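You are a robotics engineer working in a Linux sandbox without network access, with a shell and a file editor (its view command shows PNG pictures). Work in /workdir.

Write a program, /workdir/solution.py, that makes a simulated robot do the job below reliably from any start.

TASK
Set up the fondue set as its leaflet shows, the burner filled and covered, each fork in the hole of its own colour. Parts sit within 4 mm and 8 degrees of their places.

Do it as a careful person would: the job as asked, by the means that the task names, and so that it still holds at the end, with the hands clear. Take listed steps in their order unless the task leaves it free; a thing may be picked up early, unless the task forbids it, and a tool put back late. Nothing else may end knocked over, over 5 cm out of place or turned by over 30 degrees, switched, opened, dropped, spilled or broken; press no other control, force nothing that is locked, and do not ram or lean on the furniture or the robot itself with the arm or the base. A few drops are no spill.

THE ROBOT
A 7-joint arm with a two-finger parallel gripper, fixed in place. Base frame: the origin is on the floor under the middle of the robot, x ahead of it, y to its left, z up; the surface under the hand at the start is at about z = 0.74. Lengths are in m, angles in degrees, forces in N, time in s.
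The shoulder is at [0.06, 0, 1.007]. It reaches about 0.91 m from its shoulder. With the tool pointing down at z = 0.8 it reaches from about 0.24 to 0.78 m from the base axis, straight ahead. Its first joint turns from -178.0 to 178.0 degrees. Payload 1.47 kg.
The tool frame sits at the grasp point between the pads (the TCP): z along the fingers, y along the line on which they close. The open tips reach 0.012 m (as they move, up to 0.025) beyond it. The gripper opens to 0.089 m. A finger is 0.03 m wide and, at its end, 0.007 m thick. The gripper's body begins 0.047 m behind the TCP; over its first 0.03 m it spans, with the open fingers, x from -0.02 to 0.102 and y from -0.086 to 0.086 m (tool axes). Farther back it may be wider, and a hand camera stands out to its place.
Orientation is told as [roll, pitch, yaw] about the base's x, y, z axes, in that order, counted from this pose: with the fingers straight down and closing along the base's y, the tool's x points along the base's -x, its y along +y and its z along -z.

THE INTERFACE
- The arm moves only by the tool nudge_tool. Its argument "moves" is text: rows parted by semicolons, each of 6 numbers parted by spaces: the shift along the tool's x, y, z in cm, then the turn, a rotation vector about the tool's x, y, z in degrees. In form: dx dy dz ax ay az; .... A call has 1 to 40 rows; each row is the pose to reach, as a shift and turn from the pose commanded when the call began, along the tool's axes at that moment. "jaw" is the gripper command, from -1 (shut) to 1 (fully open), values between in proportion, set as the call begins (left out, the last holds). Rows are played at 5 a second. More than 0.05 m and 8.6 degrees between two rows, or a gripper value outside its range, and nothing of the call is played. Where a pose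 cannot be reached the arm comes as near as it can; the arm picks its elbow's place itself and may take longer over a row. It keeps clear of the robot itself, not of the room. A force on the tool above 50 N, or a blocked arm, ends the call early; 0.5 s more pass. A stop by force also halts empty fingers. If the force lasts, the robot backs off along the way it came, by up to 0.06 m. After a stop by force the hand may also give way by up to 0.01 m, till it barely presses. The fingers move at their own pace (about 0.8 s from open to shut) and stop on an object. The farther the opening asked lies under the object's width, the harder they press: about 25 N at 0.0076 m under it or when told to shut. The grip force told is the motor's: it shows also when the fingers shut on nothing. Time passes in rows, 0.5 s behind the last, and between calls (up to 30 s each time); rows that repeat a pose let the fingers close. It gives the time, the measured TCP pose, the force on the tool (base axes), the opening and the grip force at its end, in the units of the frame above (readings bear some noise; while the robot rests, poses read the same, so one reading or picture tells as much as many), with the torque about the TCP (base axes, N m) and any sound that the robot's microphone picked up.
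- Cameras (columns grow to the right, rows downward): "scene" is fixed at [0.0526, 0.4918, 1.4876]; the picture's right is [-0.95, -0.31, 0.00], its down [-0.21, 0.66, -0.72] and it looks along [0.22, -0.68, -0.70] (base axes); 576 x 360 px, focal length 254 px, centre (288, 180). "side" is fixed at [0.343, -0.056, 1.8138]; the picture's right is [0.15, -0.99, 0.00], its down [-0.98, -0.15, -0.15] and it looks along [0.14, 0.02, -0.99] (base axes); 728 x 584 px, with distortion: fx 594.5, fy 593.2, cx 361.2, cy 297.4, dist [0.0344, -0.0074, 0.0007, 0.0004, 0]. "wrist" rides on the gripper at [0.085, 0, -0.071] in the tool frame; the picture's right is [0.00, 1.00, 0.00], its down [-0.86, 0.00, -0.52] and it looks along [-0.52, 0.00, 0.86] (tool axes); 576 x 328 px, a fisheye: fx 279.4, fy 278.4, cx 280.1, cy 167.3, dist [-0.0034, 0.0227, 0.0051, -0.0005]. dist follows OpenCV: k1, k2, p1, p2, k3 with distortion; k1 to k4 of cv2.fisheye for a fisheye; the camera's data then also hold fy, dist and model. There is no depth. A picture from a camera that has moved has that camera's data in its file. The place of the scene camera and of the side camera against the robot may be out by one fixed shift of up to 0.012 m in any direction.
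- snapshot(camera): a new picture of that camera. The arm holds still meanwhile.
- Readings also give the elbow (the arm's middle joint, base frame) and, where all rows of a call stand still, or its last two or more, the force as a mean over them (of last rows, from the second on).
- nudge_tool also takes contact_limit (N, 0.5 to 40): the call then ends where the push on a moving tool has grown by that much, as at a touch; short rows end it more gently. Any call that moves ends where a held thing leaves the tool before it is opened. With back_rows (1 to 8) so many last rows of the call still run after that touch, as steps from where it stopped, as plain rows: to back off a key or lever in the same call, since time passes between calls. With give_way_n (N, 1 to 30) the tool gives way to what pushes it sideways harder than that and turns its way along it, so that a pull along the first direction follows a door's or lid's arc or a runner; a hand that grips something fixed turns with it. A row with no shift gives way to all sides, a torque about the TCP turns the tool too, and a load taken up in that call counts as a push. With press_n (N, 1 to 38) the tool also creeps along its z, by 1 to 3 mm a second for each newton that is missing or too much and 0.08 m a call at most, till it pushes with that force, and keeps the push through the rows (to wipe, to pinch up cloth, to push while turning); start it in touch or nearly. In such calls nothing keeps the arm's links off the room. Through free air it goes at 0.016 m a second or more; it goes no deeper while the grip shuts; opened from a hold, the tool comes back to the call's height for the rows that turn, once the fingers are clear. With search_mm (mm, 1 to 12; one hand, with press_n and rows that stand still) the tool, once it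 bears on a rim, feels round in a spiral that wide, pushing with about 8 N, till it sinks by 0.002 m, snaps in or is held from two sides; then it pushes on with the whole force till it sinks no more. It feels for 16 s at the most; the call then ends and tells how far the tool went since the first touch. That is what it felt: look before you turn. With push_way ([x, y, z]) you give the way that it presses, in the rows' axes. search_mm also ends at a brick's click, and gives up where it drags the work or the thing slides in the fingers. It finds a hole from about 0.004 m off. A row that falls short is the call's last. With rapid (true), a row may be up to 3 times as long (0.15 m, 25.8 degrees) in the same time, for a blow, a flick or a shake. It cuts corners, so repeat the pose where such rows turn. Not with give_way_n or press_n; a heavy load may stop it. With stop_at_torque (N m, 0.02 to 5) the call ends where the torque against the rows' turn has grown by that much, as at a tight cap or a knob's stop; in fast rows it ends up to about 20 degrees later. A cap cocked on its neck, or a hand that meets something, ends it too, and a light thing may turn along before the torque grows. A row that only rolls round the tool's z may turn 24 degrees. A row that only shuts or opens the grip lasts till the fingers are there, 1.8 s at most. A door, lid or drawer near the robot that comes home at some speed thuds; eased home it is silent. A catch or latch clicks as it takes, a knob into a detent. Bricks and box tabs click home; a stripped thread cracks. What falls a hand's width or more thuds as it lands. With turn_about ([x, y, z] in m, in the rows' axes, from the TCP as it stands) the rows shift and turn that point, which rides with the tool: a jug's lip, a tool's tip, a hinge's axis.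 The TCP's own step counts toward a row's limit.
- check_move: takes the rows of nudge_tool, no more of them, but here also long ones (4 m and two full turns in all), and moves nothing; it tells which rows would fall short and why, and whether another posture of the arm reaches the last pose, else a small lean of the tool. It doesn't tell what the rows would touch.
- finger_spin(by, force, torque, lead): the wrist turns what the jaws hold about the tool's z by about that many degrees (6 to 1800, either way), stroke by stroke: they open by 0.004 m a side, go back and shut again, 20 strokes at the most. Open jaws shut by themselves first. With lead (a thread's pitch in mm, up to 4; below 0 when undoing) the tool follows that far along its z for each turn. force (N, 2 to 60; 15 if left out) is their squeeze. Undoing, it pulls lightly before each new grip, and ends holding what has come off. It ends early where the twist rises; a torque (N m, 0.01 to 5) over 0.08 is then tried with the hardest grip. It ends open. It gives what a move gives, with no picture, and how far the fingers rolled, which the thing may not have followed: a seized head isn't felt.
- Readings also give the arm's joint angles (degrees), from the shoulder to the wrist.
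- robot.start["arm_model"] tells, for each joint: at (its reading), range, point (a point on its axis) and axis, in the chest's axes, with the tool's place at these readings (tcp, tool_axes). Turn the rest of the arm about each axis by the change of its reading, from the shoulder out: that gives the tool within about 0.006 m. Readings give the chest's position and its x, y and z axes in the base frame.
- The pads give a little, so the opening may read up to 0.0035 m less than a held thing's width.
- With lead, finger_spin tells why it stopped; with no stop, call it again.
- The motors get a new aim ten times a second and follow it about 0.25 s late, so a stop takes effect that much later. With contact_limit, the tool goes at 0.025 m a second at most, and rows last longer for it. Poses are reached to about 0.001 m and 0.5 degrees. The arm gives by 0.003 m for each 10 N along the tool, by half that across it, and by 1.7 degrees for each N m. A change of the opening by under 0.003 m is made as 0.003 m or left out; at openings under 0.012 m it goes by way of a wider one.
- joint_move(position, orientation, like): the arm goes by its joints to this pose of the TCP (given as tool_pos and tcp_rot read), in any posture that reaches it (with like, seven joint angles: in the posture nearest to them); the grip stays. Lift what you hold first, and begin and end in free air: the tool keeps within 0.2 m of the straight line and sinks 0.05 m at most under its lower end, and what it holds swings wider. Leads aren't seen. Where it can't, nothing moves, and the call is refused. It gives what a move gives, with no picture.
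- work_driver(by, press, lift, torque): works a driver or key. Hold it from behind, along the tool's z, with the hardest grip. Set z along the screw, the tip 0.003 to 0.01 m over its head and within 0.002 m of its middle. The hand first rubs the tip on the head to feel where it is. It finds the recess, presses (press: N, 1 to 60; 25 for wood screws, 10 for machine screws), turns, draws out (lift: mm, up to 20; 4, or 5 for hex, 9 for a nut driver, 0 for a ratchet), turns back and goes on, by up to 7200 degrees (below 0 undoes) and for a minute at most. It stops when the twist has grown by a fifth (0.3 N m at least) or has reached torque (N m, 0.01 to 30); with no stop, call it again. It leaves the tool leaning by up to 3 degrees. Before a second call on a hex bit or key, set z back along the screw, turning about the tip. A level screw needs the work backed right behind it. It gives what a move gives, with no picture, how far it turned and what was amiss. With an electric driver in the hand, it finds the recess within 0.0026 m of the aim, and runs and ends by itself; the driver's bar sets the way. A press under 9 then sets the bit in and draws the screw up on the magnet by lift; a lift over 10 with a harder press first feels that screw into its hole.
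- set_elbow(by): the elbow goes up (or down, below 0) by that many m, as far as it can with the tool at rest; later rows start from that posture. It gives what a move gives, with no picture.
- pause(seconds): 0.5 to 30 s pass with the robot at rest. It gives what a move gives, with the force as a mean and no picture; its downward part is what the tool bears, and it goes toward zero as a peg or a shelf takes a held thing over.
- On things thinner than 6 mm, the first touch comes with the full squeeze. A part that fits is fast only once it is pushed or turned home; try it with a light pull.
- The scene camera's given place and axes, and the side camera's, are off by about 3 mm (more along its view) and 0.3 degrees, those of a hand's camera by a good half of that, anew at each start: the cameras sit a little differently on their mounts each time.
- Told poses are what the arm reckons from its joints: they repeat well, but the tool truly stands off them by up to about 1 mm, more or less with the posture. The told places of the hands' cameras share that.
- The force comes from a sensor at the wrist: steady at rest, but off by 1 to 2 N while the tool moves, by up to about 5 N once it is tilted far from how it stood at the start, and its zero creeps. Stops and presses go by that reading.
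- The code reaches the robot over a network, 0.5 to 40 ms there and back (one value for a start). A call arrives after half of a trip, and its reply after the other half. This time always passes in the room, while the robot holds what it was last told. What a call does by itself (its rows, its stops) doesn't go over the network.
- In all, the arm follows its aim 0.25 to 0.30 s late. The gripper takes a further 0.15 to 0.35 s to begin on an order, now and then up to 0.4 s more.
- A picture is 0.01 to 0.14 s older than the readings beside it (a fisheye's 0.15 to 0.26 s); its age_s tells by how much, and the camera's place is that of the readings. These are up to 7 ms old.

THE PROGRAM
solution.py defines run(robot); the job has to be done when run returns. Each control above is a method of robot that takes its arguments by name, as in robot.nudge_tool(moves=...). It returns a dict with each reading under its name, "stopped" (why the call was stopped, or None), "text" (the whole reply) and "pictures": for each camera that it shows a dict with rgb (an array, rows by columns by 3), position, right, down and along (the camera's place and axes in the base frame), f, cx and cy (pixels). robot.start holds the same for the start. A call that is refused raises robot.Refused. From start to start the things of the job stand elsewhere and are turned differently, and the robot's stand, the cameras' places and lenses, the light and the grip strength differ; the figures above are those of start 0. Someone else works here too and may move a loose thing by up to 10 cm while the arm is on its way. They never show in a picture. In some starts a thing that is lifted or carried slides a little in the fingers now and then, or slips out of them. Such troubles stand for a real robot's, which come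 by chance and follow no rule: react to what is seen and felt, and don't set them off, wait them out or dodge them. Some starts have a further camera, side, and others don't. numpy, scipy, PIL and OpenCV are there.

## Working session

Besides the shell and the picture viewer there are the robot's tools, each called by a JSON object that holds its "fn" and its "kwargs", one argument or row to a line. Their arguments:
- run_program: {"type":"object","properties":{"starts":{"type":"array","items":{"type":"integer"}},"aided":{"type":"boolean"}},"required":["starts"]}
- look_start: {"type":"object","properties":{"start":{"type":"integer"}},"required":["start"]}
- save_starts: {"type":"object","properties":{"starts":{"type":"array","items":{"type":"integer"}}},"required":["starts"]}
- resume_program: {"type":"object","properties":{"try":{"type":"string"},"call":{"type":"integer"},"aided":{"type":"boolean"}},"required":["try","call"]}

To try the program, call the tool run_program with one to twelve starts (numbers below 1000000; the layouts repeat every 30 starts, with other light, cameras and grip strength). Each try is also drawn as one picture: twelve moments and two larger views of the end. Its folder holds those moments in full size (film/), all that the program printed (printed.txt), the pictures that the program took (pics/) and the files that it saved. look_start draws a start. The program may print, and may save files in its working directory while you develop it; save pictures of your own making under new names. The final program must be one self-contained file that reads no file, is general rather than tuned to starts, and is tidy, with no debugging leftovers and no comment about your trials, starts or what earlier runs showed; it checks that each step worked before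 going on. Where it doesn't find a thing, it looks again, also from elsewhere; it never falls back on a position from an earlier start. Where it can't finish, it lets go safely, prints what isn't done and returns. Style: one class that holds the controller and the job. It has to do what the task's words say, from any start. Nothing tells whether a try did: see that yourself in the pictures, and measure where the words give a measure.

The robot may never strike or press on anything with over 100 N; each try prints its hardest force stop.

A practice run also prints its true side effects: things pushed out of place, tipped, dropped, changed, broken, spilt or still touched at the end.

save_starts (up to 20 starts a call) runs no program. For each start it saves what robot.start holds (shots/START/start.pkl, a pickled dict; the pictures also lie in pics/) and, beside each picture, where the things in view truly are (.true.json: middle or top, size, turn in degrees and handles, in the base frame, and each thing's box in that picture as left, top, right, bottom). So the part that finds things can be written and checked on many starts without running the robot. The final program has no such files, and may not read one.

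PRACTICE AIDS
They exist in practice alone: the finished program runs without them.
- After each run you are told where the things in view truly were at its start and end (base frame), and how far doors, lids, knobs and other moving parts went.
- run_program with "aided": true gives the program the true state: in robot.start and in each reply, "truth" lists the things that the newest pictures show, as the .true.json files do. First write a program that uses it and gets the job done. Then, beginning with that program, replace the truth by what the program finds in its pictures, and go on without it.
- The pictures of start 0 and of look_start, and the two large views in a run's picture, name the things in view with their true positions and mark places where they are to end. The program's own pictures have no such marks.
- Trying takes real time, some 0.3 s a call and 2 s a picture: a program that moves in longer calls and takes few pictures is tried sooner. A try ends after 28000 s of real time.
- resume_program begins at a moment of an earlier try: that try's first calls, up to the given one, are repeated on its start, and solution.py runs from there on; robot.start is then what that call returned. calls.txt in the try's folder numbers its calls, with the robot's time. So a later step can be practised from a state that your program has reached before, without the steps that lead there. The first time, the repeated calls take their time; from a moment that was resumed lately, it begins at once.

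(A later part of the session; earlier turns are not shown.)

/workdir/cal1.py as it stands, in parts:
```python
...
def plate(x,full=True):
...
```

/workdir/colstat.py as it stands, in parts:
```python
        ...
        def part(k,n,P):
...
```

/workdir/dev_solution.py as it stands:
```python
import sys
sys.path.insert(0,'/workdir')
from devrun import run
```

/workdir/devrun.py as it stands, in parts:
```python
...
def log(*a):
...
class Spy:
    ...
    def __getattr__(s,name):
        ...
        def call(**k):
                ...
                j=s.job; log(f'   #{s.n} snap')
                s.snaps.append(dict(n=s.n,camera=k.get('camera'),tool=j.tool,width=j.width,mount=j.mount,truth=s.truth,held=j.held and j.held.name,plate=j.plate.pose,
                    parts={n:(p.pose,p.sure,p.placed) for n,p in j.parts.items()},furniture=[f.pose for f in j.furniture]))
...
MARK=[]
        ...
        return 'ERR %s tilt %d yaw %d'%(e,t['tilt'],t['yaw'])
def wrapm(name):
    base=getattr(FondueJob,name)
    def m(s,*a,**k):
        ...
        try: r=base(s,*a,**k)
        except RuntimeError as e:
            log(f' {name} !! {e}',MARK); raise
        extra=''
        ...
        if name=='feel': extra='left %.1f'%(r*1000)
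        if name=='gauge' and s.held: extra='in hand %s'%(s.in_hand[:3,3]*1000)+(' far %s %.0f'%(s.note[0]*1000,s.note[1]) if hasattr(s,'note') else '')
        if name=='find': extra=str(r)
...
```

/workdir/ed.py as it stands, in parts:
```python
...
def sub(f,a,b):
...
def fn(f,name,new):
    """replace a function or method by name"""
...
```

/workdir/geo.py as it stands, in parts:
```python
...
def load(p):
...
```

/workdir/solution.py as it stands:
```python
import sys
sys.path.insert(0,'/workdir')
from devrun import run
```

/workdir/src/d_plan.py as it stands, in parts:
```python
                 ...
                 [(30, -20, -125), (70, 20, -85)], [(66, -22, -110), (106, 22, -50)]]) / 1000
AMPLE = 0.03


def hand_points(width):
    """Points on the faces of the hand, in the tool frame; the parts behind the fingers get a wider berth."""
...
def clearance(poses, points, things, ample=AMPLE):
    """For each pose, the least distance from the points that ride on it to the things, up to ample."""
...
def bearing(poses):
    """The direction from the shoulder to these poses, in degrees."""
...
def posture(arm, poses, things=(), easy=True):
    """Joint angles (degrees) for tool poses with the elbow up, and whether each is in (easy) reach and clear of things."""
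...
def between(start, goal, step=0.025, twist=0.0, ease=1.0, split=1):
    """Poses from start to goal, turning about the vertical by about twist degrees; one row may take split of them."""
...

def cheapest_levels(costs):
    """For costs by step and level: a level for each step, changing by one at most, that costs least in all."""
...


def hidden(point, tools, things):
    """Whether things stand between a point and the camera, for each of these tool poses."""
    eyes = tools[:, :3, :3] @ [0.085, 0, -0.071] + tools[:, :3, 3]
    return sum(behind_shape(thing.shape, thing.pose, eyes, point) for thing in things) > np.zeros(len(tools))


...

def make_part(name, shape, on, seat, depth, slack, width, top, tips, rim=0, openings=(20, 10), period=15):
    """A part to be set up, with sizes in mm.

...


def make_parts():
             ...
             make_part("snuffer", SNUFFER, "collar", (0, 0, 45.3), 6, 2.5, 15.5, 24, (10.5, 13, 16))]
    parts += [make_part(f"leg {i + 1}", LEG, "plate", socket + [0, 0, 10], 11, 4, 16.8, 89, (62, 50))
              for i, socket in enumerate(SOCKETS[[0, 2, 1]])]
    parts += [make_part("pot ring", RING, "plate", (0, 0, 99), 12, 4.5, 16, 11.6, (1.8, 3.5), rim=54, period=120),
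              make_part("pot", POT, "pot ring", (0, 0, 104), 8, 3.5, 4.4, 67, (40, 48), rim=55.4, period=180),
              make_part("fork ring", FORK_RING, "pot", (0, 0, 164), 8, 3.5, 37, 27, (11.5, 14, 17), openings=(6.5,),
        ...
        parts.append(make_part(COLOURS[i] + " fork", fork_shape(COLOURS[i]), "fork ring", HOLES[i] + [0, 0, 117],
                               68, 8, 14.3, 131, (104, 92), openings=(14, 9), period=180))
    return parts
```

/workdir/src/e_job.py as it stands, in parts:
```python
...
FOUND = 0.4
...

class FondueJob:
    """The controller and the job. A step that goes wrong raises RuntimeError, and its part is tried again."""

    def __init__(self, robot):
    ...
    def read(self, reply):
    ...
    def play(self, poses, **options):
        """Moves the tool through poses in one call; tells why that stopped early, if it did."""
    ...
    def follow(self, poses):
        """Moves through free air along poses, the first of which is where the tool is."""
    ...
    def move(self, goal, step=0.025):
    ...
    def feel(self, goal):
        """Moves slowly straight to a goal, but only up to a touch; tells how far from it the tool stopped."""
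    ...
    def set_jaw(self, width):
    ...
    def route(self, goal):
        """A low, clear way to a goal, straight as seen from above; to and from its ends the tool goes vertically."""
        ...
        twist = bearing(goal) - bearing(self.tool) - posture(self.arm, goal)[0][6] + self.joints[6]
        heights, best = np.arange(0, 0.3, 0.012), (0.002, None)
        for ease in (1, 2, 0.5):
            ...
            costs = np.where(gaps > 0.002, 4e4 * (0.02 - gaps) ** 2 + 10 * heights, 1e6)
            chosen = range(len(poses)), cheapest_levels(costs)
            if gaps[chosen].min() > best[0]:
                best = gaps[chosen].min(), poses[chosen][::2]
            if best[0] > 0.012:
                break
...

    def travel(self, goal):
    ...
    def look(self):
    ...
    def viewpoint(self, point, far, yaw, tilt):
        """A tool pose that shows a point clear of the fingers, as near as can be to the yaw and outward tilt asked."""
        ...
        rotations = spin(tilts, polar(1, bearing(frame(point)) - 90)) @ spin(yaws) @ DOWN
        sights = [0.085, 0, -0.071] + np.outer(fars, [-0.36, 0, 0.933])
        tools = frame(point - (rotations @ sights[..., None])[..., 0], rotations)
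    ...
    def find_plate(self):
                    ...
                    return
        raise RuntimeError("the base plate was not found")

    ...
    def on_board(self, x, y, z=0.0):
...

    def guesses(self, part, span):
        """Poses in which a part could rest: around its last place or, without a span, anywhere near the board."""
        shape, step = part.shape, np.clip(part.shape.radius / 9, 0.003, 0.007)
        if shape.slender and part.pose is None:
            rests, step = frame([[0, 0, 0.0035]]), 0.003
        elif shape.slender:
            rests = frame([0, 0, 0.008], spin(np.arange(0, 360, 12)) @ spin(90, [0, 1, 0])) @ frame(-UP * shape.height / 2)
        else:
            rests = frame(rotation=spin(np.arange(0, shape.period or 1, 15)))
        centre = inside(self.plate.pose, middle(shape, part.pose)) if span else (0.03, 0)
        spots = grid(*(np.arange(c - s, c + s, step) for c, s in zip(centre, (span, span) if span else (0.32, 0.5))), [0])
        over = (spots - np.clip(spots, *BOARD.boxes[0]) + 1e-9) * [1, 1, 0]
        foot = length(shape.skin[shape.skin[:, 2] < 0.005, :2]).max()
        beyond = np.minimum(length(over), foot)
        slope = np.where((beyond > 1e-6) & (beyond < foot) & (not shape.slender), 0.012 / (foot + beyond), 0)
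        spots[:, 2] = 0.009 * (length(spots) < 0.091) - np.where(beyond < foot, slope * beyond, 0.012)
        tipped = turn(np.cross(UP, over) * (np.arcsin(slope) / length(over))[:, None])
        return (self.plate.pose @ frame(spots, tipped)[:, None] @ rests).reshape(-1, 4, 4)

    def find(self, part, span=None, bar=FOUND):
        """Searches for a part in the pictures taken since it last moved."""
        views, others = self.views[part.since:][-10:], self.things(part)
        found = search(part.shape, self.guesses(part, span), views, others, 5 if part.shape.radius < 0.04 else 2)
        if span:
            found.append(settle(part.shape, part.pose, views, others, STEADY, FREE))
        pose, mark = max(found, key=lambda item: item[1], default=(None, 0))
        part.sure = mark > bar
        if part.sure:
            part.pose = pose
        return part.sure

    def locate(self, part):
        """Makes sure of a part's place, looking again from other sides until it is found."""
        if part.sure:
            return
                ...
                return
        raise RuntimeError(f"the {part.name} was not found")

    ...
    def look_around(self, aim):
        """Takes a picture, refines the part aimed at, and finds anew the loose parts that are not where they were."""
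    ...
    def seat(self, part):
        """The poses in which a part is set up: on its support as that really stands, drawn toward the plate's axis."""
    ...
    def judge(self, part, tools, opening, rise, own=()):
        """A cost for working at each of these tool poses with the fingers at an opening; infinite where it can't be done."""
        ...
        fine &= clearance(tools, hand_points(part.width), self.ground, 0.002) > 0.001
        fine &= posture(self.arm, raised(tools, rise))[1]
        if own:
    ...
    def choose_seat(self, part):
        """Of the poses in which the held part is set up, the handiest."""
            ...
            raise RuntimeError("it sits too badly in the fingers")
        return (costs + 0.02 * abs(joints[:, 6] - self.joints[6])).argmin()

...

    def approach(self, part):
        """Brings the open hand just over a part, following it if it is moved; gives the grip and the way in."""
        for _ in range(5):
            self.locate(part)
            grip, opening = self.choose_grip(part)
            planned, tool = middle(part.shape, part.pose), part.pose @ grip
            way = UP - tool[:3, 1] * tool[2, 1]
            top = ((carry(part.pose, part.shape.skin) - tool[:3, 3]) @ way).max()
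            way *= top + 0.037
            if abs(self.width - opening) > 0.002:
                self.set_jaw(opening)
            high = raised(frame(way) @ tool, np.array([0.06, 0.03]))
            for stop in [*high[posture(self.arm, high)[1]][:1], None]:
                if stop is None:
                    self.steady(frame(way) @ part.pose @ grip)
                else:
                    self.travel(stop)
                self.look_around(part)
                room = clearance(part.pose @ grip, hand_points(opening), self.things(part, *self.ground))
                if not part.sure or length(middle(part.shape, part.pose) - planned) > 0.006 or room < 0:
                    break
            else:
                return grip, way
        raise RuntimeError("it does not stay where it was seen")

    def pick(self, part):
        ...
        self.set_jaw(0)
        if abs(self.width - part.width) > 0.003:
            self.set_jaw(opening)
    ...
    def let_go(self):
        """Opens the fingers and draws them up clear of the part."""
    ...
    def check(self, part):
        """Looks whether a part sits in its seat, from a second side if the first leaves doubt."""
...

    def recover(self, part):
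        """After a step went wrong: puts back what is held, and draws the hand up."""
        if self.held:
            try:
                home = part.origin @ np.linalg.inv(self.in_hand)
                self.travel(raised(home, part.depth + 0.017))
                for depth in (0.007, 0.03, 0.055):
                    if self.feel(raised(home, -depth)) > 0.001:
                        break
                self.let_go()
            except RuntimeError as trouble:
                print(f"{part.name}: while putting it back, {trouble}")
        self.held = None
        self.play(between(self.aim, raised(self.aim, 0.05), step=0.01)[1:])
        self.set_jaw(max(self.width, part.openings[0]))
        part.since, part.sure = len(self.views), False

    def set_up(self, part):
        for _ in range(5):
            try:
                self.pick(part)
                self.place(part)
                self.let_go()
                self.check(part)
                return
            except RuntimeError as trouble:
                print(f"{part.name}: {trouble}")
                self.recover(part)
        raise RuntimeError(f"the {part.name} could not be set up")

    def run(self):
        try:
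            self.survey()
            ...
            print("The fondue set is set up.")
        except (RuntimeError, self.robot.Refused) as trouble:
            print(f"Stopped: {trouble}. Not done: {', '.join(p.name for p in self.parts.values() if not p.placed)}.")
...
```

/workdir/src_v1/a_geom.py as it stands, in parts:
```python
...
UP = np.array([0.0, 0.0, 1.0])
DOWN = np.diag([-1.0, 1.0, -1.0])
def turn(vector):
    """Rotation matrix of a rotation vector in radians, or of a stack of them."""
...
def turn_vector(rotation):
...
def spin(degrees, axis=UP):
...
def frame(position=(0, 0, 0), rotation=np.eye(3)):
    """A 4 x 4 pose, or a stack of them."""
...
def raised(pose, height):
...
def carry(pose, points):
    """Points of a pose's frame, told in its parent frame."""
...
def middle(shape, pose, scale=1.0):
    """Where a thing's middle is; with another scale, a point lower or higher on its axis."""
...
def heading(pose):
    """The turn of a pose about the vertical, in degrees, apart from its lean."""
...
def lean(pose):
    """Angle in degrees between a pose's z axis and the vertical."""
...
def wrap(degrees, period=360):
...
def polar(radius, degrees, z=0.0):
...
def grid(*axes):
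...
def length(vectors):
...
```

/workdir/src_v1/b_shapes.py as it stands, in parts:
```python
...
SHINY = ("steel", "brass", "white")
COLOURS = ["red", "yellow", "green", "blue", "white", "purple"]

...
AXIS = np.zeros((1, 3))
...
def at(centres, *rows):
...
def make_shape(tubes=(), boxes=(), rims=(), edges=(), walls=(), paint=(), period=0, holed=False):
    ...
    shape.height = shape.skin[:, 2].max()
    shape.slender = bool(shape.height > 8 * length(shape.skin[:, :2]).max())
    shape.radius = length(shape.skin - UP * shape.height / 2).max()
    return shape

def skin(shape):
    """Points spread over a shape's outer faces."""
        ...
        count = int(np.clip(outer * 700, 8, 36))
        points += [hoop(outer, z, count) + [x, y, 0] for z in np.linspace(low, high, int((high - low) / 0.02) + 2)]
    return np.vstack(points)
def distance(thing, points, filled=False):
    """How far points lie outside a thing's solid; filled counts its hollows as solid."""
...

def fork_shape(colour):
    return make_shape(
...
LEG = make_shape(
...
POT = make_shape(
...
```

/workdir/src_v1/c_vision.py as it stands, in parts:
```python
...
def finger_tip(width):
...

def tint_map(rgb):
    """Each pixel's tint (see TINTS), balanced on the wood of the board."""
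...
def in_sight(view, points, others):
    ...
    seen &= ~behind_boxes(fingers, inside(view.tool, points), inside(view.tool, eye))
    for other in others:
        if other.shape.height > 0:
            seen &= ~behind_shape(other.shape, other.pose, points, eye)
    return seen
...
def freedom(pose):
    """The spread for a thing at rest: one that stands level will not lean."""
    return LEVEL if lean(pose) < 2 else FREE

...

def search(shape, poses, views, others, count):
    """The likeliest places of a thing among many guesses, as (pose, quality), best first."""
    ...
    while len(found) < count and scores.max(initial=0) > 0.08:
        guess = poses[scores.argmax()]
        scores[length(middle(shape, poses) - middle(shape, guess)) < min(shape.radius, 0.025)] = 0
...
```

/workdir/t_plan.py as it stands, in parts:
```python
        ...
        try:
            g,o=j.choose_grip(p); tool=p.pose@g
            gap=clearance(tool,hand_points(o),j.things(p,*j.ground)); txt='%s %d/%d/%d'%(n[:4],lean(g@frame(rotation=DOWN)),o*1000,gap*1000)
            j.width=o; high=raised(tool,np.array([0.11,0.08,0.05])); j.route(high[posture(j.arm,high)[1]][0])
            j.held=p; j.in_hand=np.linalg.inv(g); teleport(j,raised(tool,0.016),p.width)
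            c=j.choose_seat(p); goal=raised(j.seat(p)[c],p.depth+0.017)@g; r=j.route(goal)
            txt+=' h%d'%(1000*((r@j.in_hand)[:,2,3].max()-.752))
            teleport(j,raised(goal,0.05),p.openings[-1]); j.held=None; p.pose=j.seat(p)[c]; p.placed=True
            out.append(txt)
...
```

View /workdir/v/m.png

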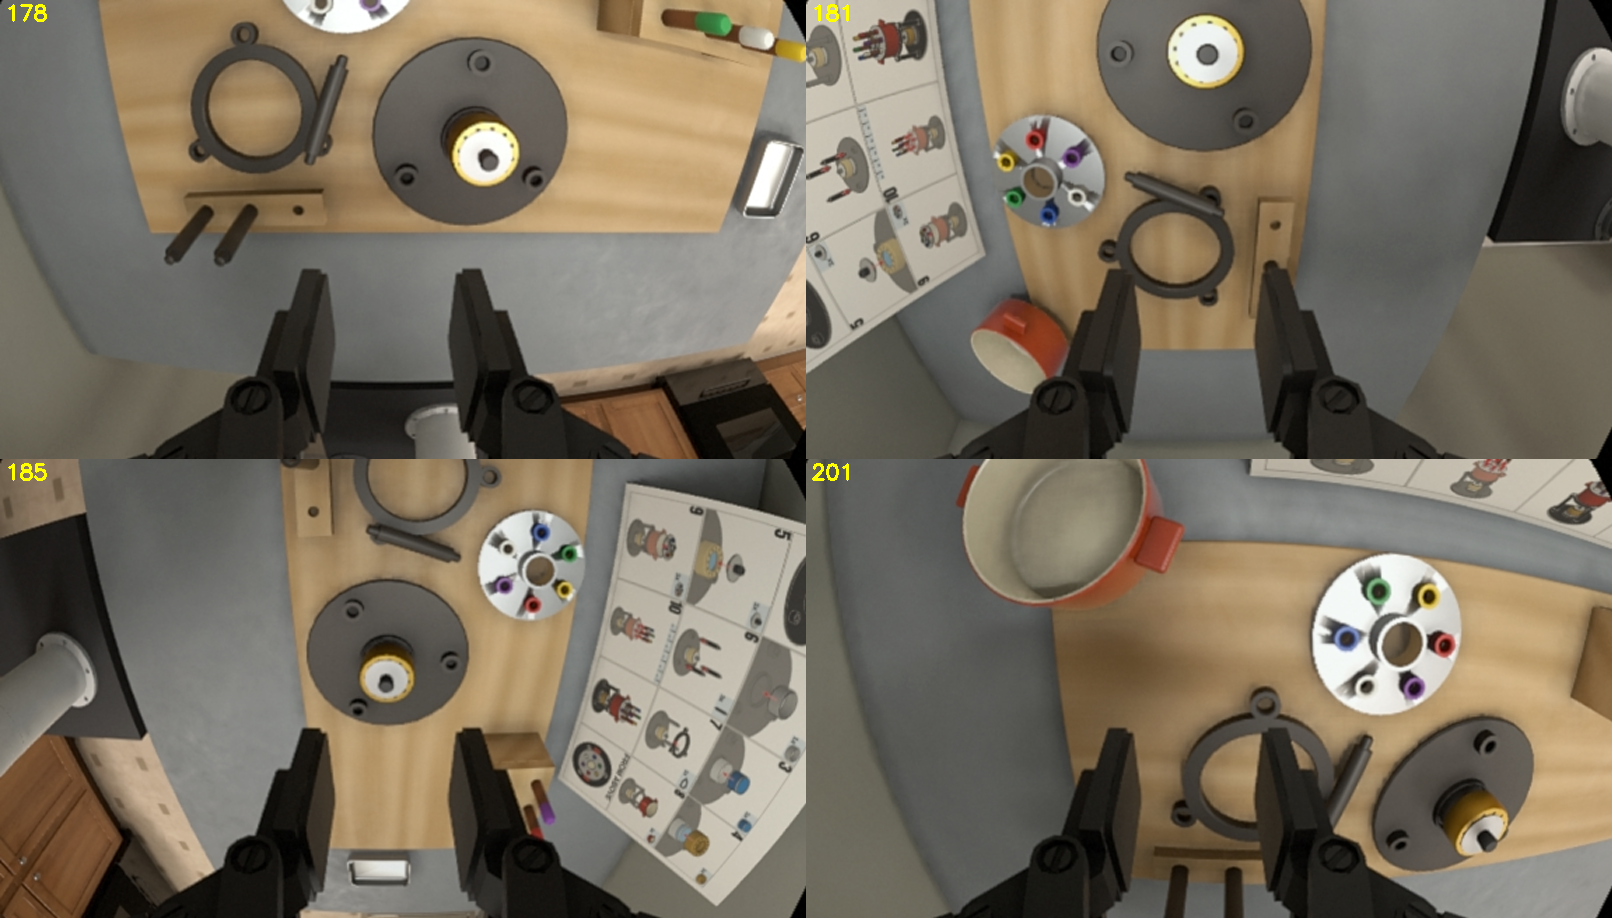

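```bash
cd /workdir; export OMP_NUM_THREADS=1; cat > e1.py <<'E'
from ed import *
# shapes
sub(B,"int((high - low) / 0.02) + 2)]","int((high - low) / 0.014) + 2)]")
sub(B,'''    shape.slender = bool(shape.height > 8 * length(shape.skin[:, :2]).max())
''','''    shape.slender = bool(shape.height > 8 * length(shape.skin[:, :2]).max())
    shape.balance = UP * np.average(shape.skin[:, 2], weights=length(shape.skin[:, :2]) ** 2)
''')
sub(B,'''def fork_shape(colour):''','''def relief(things, low, high):
    """The highest solid point of these things within a box, for each cell of its floor."""
    heights = np.full(np.int32((high - low)[:2] / CELL) + 1, low[2], np.float32)
    for thing in things:
        corners = carry(thing.pose, thing.shape.skin)
        first, last = np.maximum(corners.min(0), low), np.minimum(corners.max(0), high)
        points = np.float32(grid(*(np.arange(b, a, -0.002) for a, b in zip(first, last))))
        points = points[distance(thing, points) < 0.0005]
        np.maximum.at(heights, tuple(np.int32((points - low)[:, :2] / CELL - 1e-3).T), points[:, 2])
    return heights


def resting(shape, families, things, low, high, stride):
    """Poses of a thing at rest on others within a box: at every stride-th cell, the lowest of each family of rotations."""
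    border = int(1.4 * shape.radius / CELL) + 2
    heights = relief(things, low - [border * CELL, border * CELL, 0], high + [border * CELL, border * CELL, 0])
    rows, columns = (np.arange(border, size - border, stride) for size in heights.shape)
    spots, poses = low[:2] + (grid(rows, columns) - border + 0.5) * CELL, []
    for family in families:
        levels, floors = [], []
        for points in (shape.skin - shape.balance) @ family.transpose(0, 2, 1):
            under = np.array([heights[border + i::stride, border + j::stride][:len(rows), :len(columns)]
                              for i, j in np.int32(np.round(points[:, :2] / CELL))]).reshape(len(points), -1)
            levels.append((under - np.float32(points[:, 2:])).max(0))
            floors.append(under.max(0))
        best = np.argmin(levels, 0), np.arange(len(spots))
        lying = frame(np.c_[spots, np.array(levels)[best]], family[best[0]]) @ frame(-shape.balance)
        poses.append(np.float32(lying[np.array(floors)[best] < high[2] - 1e-4]))
    return np.concatenate(poses)


def fork_shape(colour):''')
sub(B,'''COLOURS = [''','''CELL = 0.002
COLOURS = [''')
# vision
sub(C,'''    """The spread for a thing at rest: one that stands level will not lean."""
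    return LEVEL if lean(pose) < 2 else FREE''','''    """The spread for a thing at rest: one that stands or lies level will not lean."""
    return LEVEL if abs(wrap(lean(pose), 90)) < 2 else FREE''')
sub(C,'''    for other in others:
        poses = poses[distance(other, middle(shape, poses, 0.8), filled=True) > 0.002]
''','')
sub(C,"guess = poses[scores.argmax()]","guess = frame(poses[scores.argmax(), :3, 3], turn(turn_vector(poses[scores.argmax(), :3, :3])))")
sub(C,'''def tint_map(rgb):''','''def riding(view):
    """A view told in the tool's frame, for a thing that the tool holds."""
    return Record(**{**vars(view), "camera": np.linalg.inv(view.tool) @ view.camera, "tool": np.eye(4)})


def tint_map(rgb):''')
sub(C,'''def search(shape,''','''def in_grip(shape, pose, views):
    """A held thing's pose in the tool's frame, refined; and whether it has slid from the pose given."""
    near = fit(shape, pose, views, [], GRIPPED)
    far = fit(shape, wander(shape, pose, views, [], SLID), views, [], SLID)
    near_mark, far_mark = (quality(shape, p, views, [], tinted=False)[0] for p in (near, far))
    return (far, True) if far_mark > 1.15 * near_mark else (near, False)


def search(shape,''')
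# parts
fn(D,'make_part','''
def top_grips(width, top, tips, rim):
    """Grips from above (tool poses in a part's frame) and their costs."""
    rows = grid(np.arange(0, 360, 15), [0, 10, -10, 20, -20, 30, -30, 42, -42, 55, -55], tips, sorted({rim, -rim}))
    azimuth, pitch, tip, radius = rows.T
    overlap = np.minimum(top - tip, 24)
    rotation = spin(azimuth - 90) @ DOWN @ spin(pitch, [0, 1, 0])
    pad = polar(radius, azimuth, tip + overlap / 2) + polar(0.005 * pitch * abs(pitch) * bool(rim), azimuth + 90)
    ahead = overlap / 2000 * np.cos(np.radians(pitch)) - finger_tip(width / 1000)
    return (frame(pad / 1000 + rotation[:, :, 2] * ahead[:, None], rotation),
            0.07 * abs(pitch) + 0.003 * pitch ** 2 + 8 * abs(tip - tips[0]) / (top - tips[0]))


def side_grips(width, heights):
    """Grips for a rod that lies with its x axis up: the fingers reach just short of what it lies on."""
    azimuth, pitch, height = grid([90, 270], [55, -55, 70, -70, 90, -90], heights).T
    rotation = spin(azimuth - 90) @ DOWN @ spin(pitch, [0, 1, 0])
    sine, cosine = abs(np.sin(np.radians(pitch))), np.cos(np.radians(pitch))
    ahead = (width / 2 - 2.2 - 15 * cosine) / sine / 1000 - finger_tip(width / 1000)
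    return (frame(np.outer(height, UP) / 1000 + rotation[:, :, 2] * ahead[:, None], rotation),
            20 + 0.1 * abs(abs(pitch) - 75) + 0.1 * abs(height - heights[0]))


def make_part(name, shape, on, seat, depth, slack, width, top, tips, rim=0, sides=(0,), openings=(20, 10), period=15):
    """A part to be set up, with sizes in mm.

    It goes on the part named on: its foot at the seat's x and y from that part and the seat's z above the
    board. It sinks in by depth and may be let go slack short of that; period is the turn that leaves it as
    good. It is gripped at its width, on its axis or at the radius rim, from its top down to one of tips
    (a rod also at one of the heights sides), with the fingers open by one of openings more.
    """
    grips, costs = top_grips(width, top, tips, rim)
    if shape.slender:
        grips, costs = map(np.concatenate, zip((grips, costs), side_grips(width, sides)))
    return Record(name=name, shape=shape, on=on, seat=np.array(seat) / 1000, depth=depth / 1000, slack=slack / 1000,
                  width=width / 1000, openings=(width + np.array(openings)) / 1000, period=period, grips=grips,
                  grip_costs=costs, pose=None, origin=None, since=0, sure=False, placed=False)
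''')
sub(D,"11, 4, 16.8, 89, (62, 50))","11, 4, 16.8, 89, (62, 50),\n                        sides=(58, 45, 72))")
sub(D,"(40, 48), rim=55.4, period=180)","(42, 48, 52), rim=55.2, openings=(20, 28, 12),\n                        period=180)")
sub(D,"(104, 92), openings=(14, 9)","(104, 92), sides=(100, 88, 114), openings=(14, 9)")
# job
fn(E,'guesses','''
    def guesses(self, part, span):
        """Poses in which a part could rest: around its last place or, without a span, anywhere near the board."""
        shape, others, board = part.shape, self.things(part), self.plate.pose[2, 3]
        centre = middle(shape, part.pose) if span else self.on_board(0.03, 0)
        low, high = (np.r_[centre[:2] + side * np.array([span or 0.32, span or 0.5]), board - 0.013] for side in (-1, 1))
        if shape.slender and part.pose is None:
            return frame(grid(*(np.arange(a, b, 0.003) for a, b in zip(low[:2], high[:2])), [board + 0.0035]))
        tilts = np.vstack([AXIS] + [polar(angle, np.arange(0, 360, 45)) for angle in (7, 14, 21, 28) if not shape.slender])
        families = turn(np.radians(tilts)) @ spin(np.arange(0, shape.period or 1, 15))[:, None]
        stride = 2 if shape.radius < 0.04 else 3
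        if part.origin is None:
            poses = resting(shape, families, self.ground, low, high + 0.04 * UP, stride)
            for other in others:
                poses = poses[distance(other, middle(shape, poses, 0.8), filled=True) > 0.002]
            return poses
        families = list(families)
        if not shape.period:
            leans = spin(np.array([90, 84, 96, 78, 102, 70, 110, 60, 120, 48, 132]), [0, 1, 0])
            families += list(spin(np.arange(0, 360, 12))[:, None] @ leans)
        poses = resting(shape, families, others, low, high + 0.09 * UP, stride)
        on_top = resting(shape, families, others, self.on_board(-0.09, -0.09, 0.07), self.on_board(0.09, 0.09, 0.2), stride)
        return np.concatenate([poses, on_top[middle(shape, on_top)[:, 2] > board + 0.1]])
''')
fn(E,'find','''
    def find(self, part, span=None, bar=FOUND):
        """Searches for a part in the pictures taken since it last moved."""
        views, others = self.views[part.since:][-10:], self.things(part)
        found = search(part.shape, self.guesses(part, span), views, others, 2 if part.shape.period else 5)
        if span:
            found.append(settle(part.shape, part.pose, views, others, STEADY, FREE))
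        if part.origin is not None:
            found += [settle(part.shape, pose, views, others, LEVEL, FREE) for pose in (part.origin, self.seat(part)[0])]
        pose, mark = max(found, key=lambda item: item[1], default=(None, 0))
        part.sure = mark > bar
        if part.sure:
            part.pose = pose
        return part.sure
''')
sub(E,'''raise RuntimeError(f"the {part.name} was not found")''','''raise LookupError(f"{part.name}: it was not found")''')
sub(E,'''raise RuntimeError("the base plate was not found")''','''raise LookupError("the base plate was not found")''')
fn(E,'choose_grip','''
    def grip_options(self, part, pose):
        """The ways to take a part that has this pose, as rows of cost, grip number, opening and the wrist's roll."""
        tools = pose @ part.grips
        usable = np.flatnonzero(lean(tools[:, :3, :3] @ DOWN) < 58)
        blind = hidden(middle(part.shape, pose, 1.8), raised(tools[usable], 0.04), self.things(part))
        options = []
        for extra, opening in enumerate([*part.openings, part.width + 0.006]):
            costs, joints = self.judge(part, tools[usable], opening, max(part.depth + 0.02, 0.06), [part])
            costs += part.grip_costs[usable] + 3 * extra + 4 * blind + 0.003 * abs(joints[:, 6] - self.joints[6])
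            options += [(cost, i, opening, roll) for cost, i, roll in zip(costs, usable, joints[:, 6]) if cost < np.inf]
        return sorted(options)

    def choose_grip(self, part):
        """The best grip (tool pose in the part's frame, opening) that serves both to take a part and to set it up."""
        poses = [part.pose]
        if lean(part.pose) > 45:
            part.period = part.shape.period or 15
            if part.shape is LEG:
                poses.append(part.pose @ frame(UP * LEG.height, DOWN))
        seats, best = raised(self.seat(part), part.slack), (np.inf,)
        for pose in poses:
            if part.period == 15:
                level = np.degrees(np.arctan2(pose[2, 1], pose[2, 0])) if lean(pose) > 2 else -heading(pose)
                pose = pose @ frame(rotation=spin(level))
            options = self.grip_options(part, pose)
            for first in range(0, len(options), 24):
                costs, indices, openings, rolls = np.transpose(options[first:first + 24])
                if costs[0] + 2 > best[0]:
                    break
                ends = seats @ part.grips[np.int32(indices), None]
                extra, joints = self.judge(part, ends.reshape(-1, 4, 4), part.openings[-1], part.depth + 0.02)
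                extra = extra.reshape(len(costs), -1) + 0.005 * abs(joints[:, 6].reshape(len(costs), -1) - rolls[:, None])
                totals = costs + extra.min(1)
                if totals.min() < best[0]:
                    best = totals.min(), pose, int(indices[totals.argmin()]), openings[totals.argmin()]
        if best[0] == np.inf:
            raise RuntimeError("there is no room to grip it")
        _, part.pose, part.chosen, opening = best
        return part.grips[part.chosen], opening
''')
sub(E,"fine &= posture(self.arm, raised(tools, rise))[1]","fine[fine] &= posture(self.arm, raised(tools[fine], rise), easy=False)[1]")
sub(E,"return (costs + 0.02 * abs(joints[:, 6] - self.joints[6])).argmin()","return seats[(costs + 0.02 * abs(joints[:, 6] - self.joints[6])).argmin()]")
fn(E,'approach','''
    def approach(self, part):
        """Brings the open hand just over a part, following it if it is moved; gives the grip and the way in."""
        for _ in range(5):
            self.locate(part)
            grip, opening = self.choose_grip(part)
            planned, tool = middle(part.shape, part.pose), part.pose @ grip
            way = UP - tool[:3, 1] * tool[2, 1]
            way *= ((carry(part.pose, part.shape.skin) - tool[:3, 3]) @ way).max() + 0.037
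            if abs(self.width - opening) > 0.002:
                self.set_jaw(opening)
            high = raised(frame(way) @ tool, np.array([0.06, 0.03, 0]))
            self.travel(high[posture(self.arm, high, easy=False)[1].argmax()])
            for near in (False, True):
                if near:
                    self.move(frame(way) @ part.pose @ grip, step=0.01)
                self.look_around(part)
                room = clearance(part.pose @ grip, hand_points(opening), self.things(part, *self.ground))
                if not part.sure or length(middle(part.shape, part.pose) - planned) > 0.006 or room < 0:
                    break
            else:
                return grip, way
        raise RuntimeError("it does not stay where it was seen")
''')
fn(E,'steady','')
sub(E,"if abs(self.width - part.width) > 0.003:","if not -0.003 < self.width - part.width < (0.007 if part.shape is POT else 0.003):")
fn(E,'gauge','''
    def plain_spot(self, part):
        """A tool pose nearby from which the held part shows against bare wood or table."""
        points = carry(self.in_hand, part.shape.skin)
        sights = points[::len(points) // 10 + 1] - EYE
        rays = EYE + np.multiply.outer(np.arange(0.1, 0.6, 0.02), sights / length(sights)[:, None]).reshape(-1, 3)
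        far, angle = grid([0.06, 0.1, 0.14, 0.18], np.arange(0, 360, 20)).T
        tools, things = frame(polar(far, angle, 0.015)) @ self.aim, self.things(part, *self.ground[1:])
        room = clearance(tools, np.vstack([points, hand_points(self.width)]), things, 0.02)
        scores = clearance(tools, rays, things, 0.02) + 3 * room - 0.03 * far + posture(self.arm, tools, things)[1]
        return tools[scores.argmax()]

    def gauge(self, part, doubt):
        """Measures where the held part's support stands and how the part sits in the fingers, twice if in doubt."""
        view, under = self.look(), self.parts.get(part.on, self.plate)
        pose, slid = in_grip(part.shape, self.in_hand, [riding(view)])
        if quality(under.shape, under.pose, [view], self.things(under))[1] > 0.8:
            under.pose = fit(under.shape, under.pose, [view], self.things(under), STEADY)
        if doubt or slid and part.shape.slender:
            self.travel(self.plain_spot(part))
            pose = in_grip(part.shape, self.in_hand, [riding(view), riding(self.look())])[0]
        self.in_hand, part.pose = pose, self.tool @ pose
''')
fn(E,'place','''
    def place(self, part, target):
        """Carries the held part over the pose that target() tells, and feels it in."""
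        hover = part.depth + 0.017
        self.travel(raised(target(), hover) @ np.linalg.inv(self.in_hand))
        for attempt, (along, across) in enumerate(np.array(FEELING) / 1000):
            if not (along or across):
                self.gauge(part, doubt=attempt > 0)
                aim = target() @ np.linalg.inv(self.in_hand)
                if length(raised(aim, hover)[:3, 3] - self.tool[:3, 3]) > 0.025:
                    self.travel(raised(aim, hover))
            goal = frame(along * np.cross(aim[:3, 1], UP) + across * aim[:3, 1]) @ aim
            self.move(raised(goal, hover), step=0.01)
            self.move(raised(goal, part.depth + 0.006), step=0.004)
            if 0.001 < self.feel(raised(goal, -0.007)) < part.slack + 0.007:
                self.move(raised(goal, self.tool[2, 3] - goal[2, 3] + 0.0003))
                return
            self.move(raised(goal, hover), step=0.01)
        raise RuntimeError("it does not go in")
''')
sub(E,'''

class FondueJob:''','''
# Where to try a part in turn, in mm along and across the pads; at no offset it is measured first.
FEELING = [(0, 0), (0, 0), (2.5, 0), (-2.5, 0), (0, 2), (0, -2), (5, 0), (-5, 0), (0, 0),
           (2.5, 2), (-2.5, -2), (2.5, -2), (-2.5, 2), (7.5, 0), (-7.5, 0)]


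class FondueJob:''')
sub(D,"AMPLE = 0.03\n","EYE = np.array([0.085, 0, -0.071])\nAMPLE = 0.03\n")
sub(D,"tools[:, :3, :3] @ [0.085, 0, -0.071] +","tools[:, :3, :3] @ EYE +")
sub(E,"sights = [0.085, 0, -0.071] + np.outer","sights = EYE + np.outer")
fn(E,'recover','''
    def recover(self, part):
        """After a step went wrong: puts back what is held, and draws the hand up."""
        if self.held:
            try:
                self.place(part, lambda: part.origin)
            except RuntimeError as trouble:
                print(f"{part.name}: while putting it back, {trouble}")
                for _ in range(8):
                    if not self.held or self.feel(raised(self.aim, -0.04)) > 0.002:
                        break
        if self.held:
            self.let_go()
        self.set_jaw(max(self.width, part.openings[-1]))
        self.play(between(self.aim, raised(self.aim, 0.05), 0.01)[1:])
        part.since, part.sure = len(self.views), False
''')
fn(E,'set_up','''
    def set_up(self, part):
        for _ in range(6):
            try:
                self.pick(part)
                self.place(part, lambda: self.choose_seat(part))
                self.let_go()
                self.check(part)
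                return
            except RuntimeError as trouble:
                print(f"{part.name}: {trouble}")
                self.recover(part)
                part.grip_costs += 2 * (part.grips[:, :3, 1] @ part.grips[part.chosen, :3, 1] > 0.9)
        raise RuntimeError(f"{part.name}: it could not be set up")
''')
sub(D,"grip_costs=costs, pose=None,","grip_costs=costs, chosen=0, pose=None,")
sub(E,"except (RuntimeError, self.robot.Refused)","except (RuntimeError, LookupError, self.robot.Refused)")
E
python e1.py; python - <<'E'
import re
s=open('/workdir/t_plan.py').read()
s=s.replace("high=raised(tool,np.array([0.11,0.08,0.05])); j.route(high[posture(j.arm,high)[1]][0])","high=raised(tool,np.array([0.11,0.08,0.05])); j.route(high[posture(j.arm,high,easy=False)[1].argmax()])")
s=s.replace("goal=raised(j.seat(p)[c],p.depth+0.017)@g","goal=raised(c,p.depth+0.017)@g").replace("p.pose=j.seat(p)[c]","p.pose=c")
open('/workdir/t_plan.py','w').write(s)
E
(python t_plan.py $(seq 0 14) > v/p0.txt &  python t_plan.py $(seq 15 29) > v/p1.txt; wait); cat v/p0.txt v/p1.txt | python3 -c "
import sys
for l in sys.stdin:
    p=l.strip().split(' | '); print(p[0].split()[0],p[0].split()[1],[x for x in p if '**' in x] or '', [x for x in p if x.startswith('pot ') and not x.startswith('pot  ')], end='; ')
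"; sed -n '2p;6p' v/p0.txt; cat t_find.py
```

```text
0 16s  ['pot 0/24/30 h137']; 1 16s  ['pot 29/24/30 h139']; 2 15s  ['pot 9/24/30 h140']; 3 15s  ['pot 29/24/30 h138']; 4 16s  ['pot 0/24/30 h140']; 5 15s ['**fuel gel there is no clear way**'] ['pot 29/24/30 h138']; 6 15s  ['pot 20/24/30 h138']; 7 15s  ['pot 20/24/30 h139']; 8 16s  ['pot 9/24/30 h138']; 9 17s  ['pot 20/24/30 h140']; 10 14s  ['pot 0/24/30 h140']; 11 15s  ['pot 20/24/30 h139']; 12 17s  ['pot 0/24/30 h140']; 13 15s  ['pot 0/24/30 h140']; 14 16s  ['pot 42/24/30 h139']; 15 16s  ['pot 0/24/30 h140']; 16 17s  ['pot 0/24/30 h140']; 17 15s  ['pot 0/24/30 h140']; 18 16s  ['pot 29/24/30 h139']; 19 15s  ['pot 0/24/30 h140']; 20 15s  ['pot 0/24/30 h137']; 21 15s  ['pot 20/24/30 h138']; 22 15s  ['pot 42/24/19 h139']; 23 16s  ['pot 42/24/30 h140']; 24 17s  ['pot 20/24/30 h140']; 25 14s  ['pot 0/24/30 h140']; 26 15s  ['pot 0/24/30 h139']; 27 17s  ['pot 0/24/30 h138']; 28 18s ['**snuffer there is no clear way**'] ['pot 20/24/30 h140']; 29 17s  ['pot 0/24/30 h140']; 1 16s burn 0/69/8 h49 | fuel 9/61/18 h164 | coll 0/77/30 h67 | snuf 0/35/16 h80 | leg  0/36/13 h57 | leg  0/36/13 h70 | leg  0/36/30 h50 | pot  0/36/17 h132 | pot 29/24/30 h139 | fork 0/43/25 h201 | blue 0/28/12 h213 | whit 0/28/12 h219 | gree 0/28/27 h213 | purp 0/28/16 h213 | yell 0/28/30 h213 | red  0/28/30 h213
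5 15s burn 0/69/30 h50 | **fuel gel there is no clear way** | coll 9/77/30 h68 | snuf 0/35/12 h80 | leg  0/36/13 h57 | leg  0/36/13 h70 | leg  0/36/30 h50 | pot  0/36/30 h132 | pot 29/24/30 h138 | fork 0/43/25 h201 | blue 9/28/11 h214 | whit 0/28/12 h219 | gree 0/28/27 h213 | purp 0/28/16 h213 | yell 0/28/22 h213 | red  0/28/30 h213
from lib import *
MAP={'burner cup':'burner cup','fuel gel':'fuel gel insert','collar':'brass burner collar','snuffer':'snuffer','pot ring':'iron pot ring','pot':'fondue pot','fork ring':'fork ring'}
def tname(n): return MAP.get(n) or ('iron leg' if n.startswith('leg') else n.replace(' fork',' fondue fork'))
_search=search; LAST=[]
def search(*a):
    r=_search(*a); LAST[:]=r; return r
import lib; lib.search=search
class J(FondueJob):
    def find_plate(self):
        v=self.pre[0]; self.views.append(v); y=0.05; t0=time.time()
        spots = grid(np.arange(0.35, 0.85, 0.008), np.arange(y - 0.4, y + 0.4, 0.008), [TABLE_Z + 0.012])
        guesses = frame(spots[:, None], spin(np.arange(-60, 60, 15))).reshape(-1, 4, 4)
        pose,mark=search(PLATE, guesses, [v], [], 1)[0]
        self.plate.pose = frame([*pose[:2, 3], TABLE_Z + 0.012], spin(wrap(heading(pose), 120)))
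        print('plate',pose[:3,3],'%.1f %.2f %.1fs'%(heading(pose),mark,time.time()-t0))
        self.views+=self.pre[1:]
    def look_at(self,*a): pass
    def find(self,part,span=None,bar=FOUND):
        t0=time.time(); ok=super().find(part,span,bar); n=tname(part.name)
        if not LAST: print('   ',part.name,'nothing'); return ok
        c=middle(part.shape,LAST[0][0]); t=min([self.T[x] for x in self.T if x==n or n=='iron leg' and x.startswith(n)],key=lambda t:length(c-t['centre'])); e=(c-t['centre'])*1000
        if n=='iron pot ring': e[0]+=10
        print('  %-10s'%part.name[:10],'err',e.round(1),'tilt %.0f/%d'%(lean(LAST[0][0]),t['tilt']),'q',' '.join('%.2f@%d'%(q,1000*length(pose[:3,3]-LAST[0][0][:3,3])) for pose,q in LAST),'%.1fs'%(time.time()-t0),'' if ok else 'MISS',flush=True)
        return ok
    def locate(self,part): part.sure or self.find(part)
if __name__=='__main__':
  for s in map(int,sys.argv[1:]):
    st=pickle.load(open(f'shots/{s}/start.pkl','rb')); j=J(Record(start=st)); j.T=truth(s); print('start',s)
    j.pre=[load_view(f) for f in sorted(glob.glob(f'runs/011_start{s}/pics/*wrist.png'))[1:]]
    j.survey()
```

```bash
cd /workdir; export OMP_NUM_THREADS=1; cat > t2.py <<'E'
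from t_plan import *
import lib
for s,n in ((5,'fuel gel'),(28,'snuffer')):
    j=world(s); teleport(j,j.viewpoint(j.on_board(.13,-.26,.008),.34,100,15),.089)
    for m in list(j.parts)[:list(j.parts).index(n)]: j.parts[m].pose=j.seat(j.parts[m])[0]
    p=j.parts[n]; g,o=j.choose_grip(p); tool=p.pose@g
    print(s,p.pose[:3,3],tool[:3,3],tool[:3,2],posture(j.arm,tool)[0].round())
    j.held=p; j.in_hand=np.linalg.inv(g); teleport(j,raised(tool,0.016),p.width)
    goal=raised(j.choose_seat(p),p.depth+0.017)@g; print(goal[:3,3],goal[:3,2],posture(j.arm,goal)[0].round())
    things=j.things(p)+[Record(shape=BOARD,pose=raised(j.plate.pose,.018))]; pts=np.vstack([hand_points(p.width),carry(j.in_hand,p.shape.skin)])
    twist = bearing(goal) - bearing(j.tool) - posture(j.arm, goal)[0][6] + j.joints[6]
    poses=raised(between(j.aim,goal,.025,twist,1,split=2)[:,None],np.arange(0,.3,.012))
    G=clearance(poses,pts,things,.02); F=posture(j.arm,poses,things,easy=False)[1]
    for a,b in list(zip(G,F))[:12]: print(''.join('.' if not f else '#' if x<=.002 else str(min(9,int(x*500))) for x,f in zip(a,b)))
E
python t2.py
```

```text
5 [ 0.743 -0.234  0.752] [ 0.7413 -0.2369  0.7972] [ 0.0868  0.1504 -0.9848] [-22.  66.   0.  42.  11.  70.  94.]
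[0.5491 0.0567 0.8482] [ 0.0449  0.1677 -0.9848] [  4.  12.   0. 125.  14.  41.  98.]
#4899....................
#33668999................
###115999999.............
#####466667999...........
#####22222399999.........
##########39999999.......
##########499999999......
##########4999999999.....
##########599999999999...
##########5999999999999..
##########69999999999999.
#####11112799999999999999
28 [ 0.753 -0.066  0.752] [ 0.7539 -0.0695  0.7924] [-0.0449  0.1677 -0.9848] [-9. 66.  0. 43.  9. 75. 64.]
[0.5525 0.2075 0.8607] [-0.1228  0.1228 -0.9848] [ 19.  22.   0. 106.  11.  57.  58.]
#2222....................
#####477.................
#####111114..............
##########399............
##########4999...........
##########599999.........
##########6999999........
#########389999999.......
#########2899999999......
#########39999999999.....
########1499999999999....
#########5999999999999...
```

```bash
cd /workdir; export OMP_NUM_THREADS=1; cat > e1.py <<'E'
from ed import *
fn(D,'cheapest_levels','''
def cheapest_levels(costs, climb):
    """For costs by step and level: a level for each step, changing by climb at most, that costs least in all."""
    totals = costs.copy()
    for step in range(1, len(costs)):
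        totals[step] += minimum_filter1d(totals[step - 1], 2 * climb + 1)
    levels = [totals[-1].argmin()]
    for row in totals[-2::-1]:
        low = max(levels[0] - climb, 0)
        levels.insert(0, low + row[low:levels[0] + climb + 1].argmin())
    return levels
''')
sub(E,'''            chosen = range(len(poses)), cheapest_levels(costs)
            if gaps[chosen].min() > best[0]:
                best = gaps[chosen].min(), poses[chosen][::2]
''','''            for climb in (1, 3):
                chosen = range(len(poses)), cheapest_levels(costs, climb)
                if gaps[chosen].min() / climb > best[0]:
                    best = gaps[chosen].min() / climb, poses[chosen][::2 if gaps[chosen].min() / climb > 0.012 else 1]
''')
sub(E,"heights, best = np.arange(0, 0.3, 0.012), (0.002, None)","heights, best = np.arange(0, 0.3, 0.012), (0.001, None)")
sub(E,'''            costs += part.grip_costs[usable] + 3 * extra + 4 * blind + 0.003''','''            costs += handicaps + 3 * extra + 0.003''')
sub(E,'''        options = []
        for extra''','''        cramped = ~posture(self.arm, raised(tools[usable], 0.14), easy=False)[1]
        handicaps, options = part.grip_costs[usable] + 4 * blind + 3 * cramped, []
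        for extra''')
E
python e1.py; python t_plan.py 5 28 | cut -c1-200 & python t_find.py 13 5 ; wait
```

```text
start 13
plate [0.5514 0.0103 0.752 ] 0.2 0.50 0.3s
  blue fork  err [ 0.4 -0.5 -0.1] tilt 0/0 q 0.58@0 0.6s 
  white fork err [ 0.3 -0.5 -0.1] tilt 0/0 q 0.47@0 0.08@159 0.05@201 0.05@227 0.00@305 2.2s MISS
  green fork err [ 0.4 -0.6 -0.1] tilt 0/0 q 0.66@0 0.7s 
  purple for err [ 0.4 -0.2 -0.1] tilt 0/0 q 0.65@0 0.7s 
  yellow for err [ 0.5 -0.3 -0.1] tilt 0/0 q 0.55@0 0.6s 
  red fork   err [ 0.3 -0.4 -0.1] tilt 0/0 q 0.63@0 0.6s 
  white fork err [ 0.4 -0.4 -0.1] tilt 0/0 q 0.56@0 0.08@159 0.05@201 0.05@227 0.00@305 2.2s 
  leg 1      err [ 0.4 -0.4  0.8] tilt 0/0 q 0.62@0 0.55@100 0.52@50 0.14@219 0.08@179 2.9s 
  leg 2      err [ 0.1 -0.3  0.8] tilt 0/0 q 0.55@0 0.53@49 0.32@100 0.14@302 0.08@262 3.3s 
  leg 3      err [ 0.4 -0.3  0.8] tilt 0/0 q 0.53@0 0.32@50 0.30@49 0.14@259 0.08@219 3.4s 
  pot        err [ 0.1 -0.5  0.7] tilt 16/16 q 0.65@0 0.40@6 9.2s 
5 15s burn 0/69/30 h50 | fuel 10/61/7 h163 | coll 9/77/30 h68 | snuf 0/35/12 h80 | leg  0/36/13 h57 | leg  0/36/13 h70 | leg  0/36/30 h50 | pot  0/36/30 h132 | pot 29/24/30 h138 | fork 0/43/25 h201 | 
28 17s burn 0/69/10 h46 | fuel 0/61/30 h74 | coll 9/77/9 h68 | snuf 0/35/5 h162 | leg  0/36/13 h57 | leg  0/36/13 h70 | leg  0/36/30 h50 | pot  0/36/15 h132 | pot 29/24/30 h140 | fork 10/43/30 h201 | 
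  fork ring  err [ 0.4 -0.2  0.6] tilt 0/0 q 0.65@0 0.04@399 13.8s 
  pot ring   err [0.2 0.  0.1] tilt 0/0 q 0.69@0 0.17@619 5.3s 
  fuel gel   err [ 0.6 -0.6  0.3] tilt 0/0 q 0.74@0 1.3s 
  collar     err [-0.5  1.3  0.8] tilt 0/0 q 0.33@0 1.2s MISS
  snuffer    err [-0.1 -1.   0.1] tilt 0/0 q 0.75@0 0.26@335 0.10@85 0.09@71 0.09@101 4.6s 
  burner cup err [0.7 0.2 0.3] tilt 0/0 q 0.58@0 0.46@278 0.24@135 0.23@122 0.21@112 5.4s 
start 5
plate [0.5499 0.0608 0.7575] 0.3 0.50 0.3s
  blue fork  err [0.3 0.6 0. ] tilt 0/0 q 0.53@0 0.7s 
  white fork err [0.1 0.4 0. ] tilt 0/0 q 0.42@0 0.08@162 0.06@131 0.00@307 0.00@183 2.5s MISS
  green fork err [ 0.1 -0.   0. ] tilt 0/0 q 0.63@0 0.8s 
  purple for err [0.1 1.2 0. ] tilt 0/0 q 0.56@0 0.8s 
  yellow for err [0.  0.7 0. ] tilt 0/0 q 0.59@0 0.9s 
  red fork   err [-0.1  0.6  0. ] tilt 0/0 q 0.61@0 0.8s 
  white fork err [0.1 0.4 0. ] tilt 0/0 q 0.53@0 0.08@162 0.06@131 0.00@307 0.00@183 2.7s 
  leg 1      err [-0.7  0.5  1. ] tilt 0/0 q 0.61@0 0.52@50 0.49@100 0.09@179 0.07@171 3.5s 
  leg 2      err [-0.6  0.7  1. ] tilt 0/0 q 0.53@0 0.49@49 0.30@50 0.09@219 0.07@220 3.5s 
  leg 3      err [-0.8  0.7  1. ] tilt 0/0 q 0.52@0 0.30@100 0.29@49 0.09@262 0.07@270 3.7s 
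  pot        err [-1.7 -0.1  1.6] tilt 12/13 q 0.59@0 0.57@3 9.1s 
  fork ring  err [-0.3  0.6  0.8] tilt 0/0 q 0.60@0 0.03@404 13.8s 
  pot ring   err [-0.6  0.7  0.2] tilt 0/0 q 0.66@0 0.14@621 5.3s 
  fuel gel   err [ 0.2 -0.2  0.4] tilt 0/0 q 0.43@0 1.0s 
  collar     err [ 0.3 -0.1  0.5] tilt 22/21 q 0.62@0 1.7s 
  snuffer    err [-0.3 -0.2  0.3] tilt 0/0 q 0.73@0 0.29@167 0.17@105 0.04@208 0.01@214 4.6s 
  burner cup err [0.1 0.5 0.5] tilt 0/0 q 0.57@0 0.24@222 0.24@234 0.21@93 0.20@340 5.6s 
```

```bash
cd /workdir; python - <<'E'
s=open('devrun.py').read()
s=s.replace('''def wrapm(name):''','''    def travel(s,goal):
        D=CFG.get('drop',{})
        if s.held and D.get(s.held.name):
            f=D[s.held.name].pop(0); st=s.route(goal)
            if f is not None:
                if st[0,2,3]>s.tool[2,3]+.001: s.move(st[0],step=.015)
                s.follow(st[:max(2,int(len(st)*f))]); w=s.held.width; s.held=None; s.set_jaw(w+0.02); log(' TEST DROP')
                raise RuntimeError('it slipped out of the fingers')
        return FondueJob.travel(s,goal)
CFG=json.load(open('/workdir/cfg.json'))
_in_grip=in_grip
def in_grip(shape,pose,views):
    r=_in_grip(shape,pose,views); d=np.linalg.inv(pose)@r[0]
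    MARK.append('%s%s'%('SLID' if r[1] else '',(middle(shape,r[0])-middle(shape,pose))*1000)+'%.0f'%lean(d))
    return r[0],r[1] or (CFG.get('doubt') and len(views)==1)
def wrapm(name):''')
s=s.replace("held=j.held and j.held.name,","held=j.held and j.held.name,in_hand=j.in_hand,")
s=s.replace("        except RuntimeError as e:\n            log(f' {name}","        except (RuntimeError,LookupError) as e:\n            log(f' {name}")
s=s.replace("+(' far %s %.0f'%(s.note[0]*1000,s.note[1]) if hasattr(s,'note') else '')","")
open('devrun.py','w').write(s)
E
echo '{"doubt":true}' > cfg.json; cp dev_solution.py solution.py; OMP_NUM_THREADS=1 python -c "import devrun"
```

```text
(no output)
```

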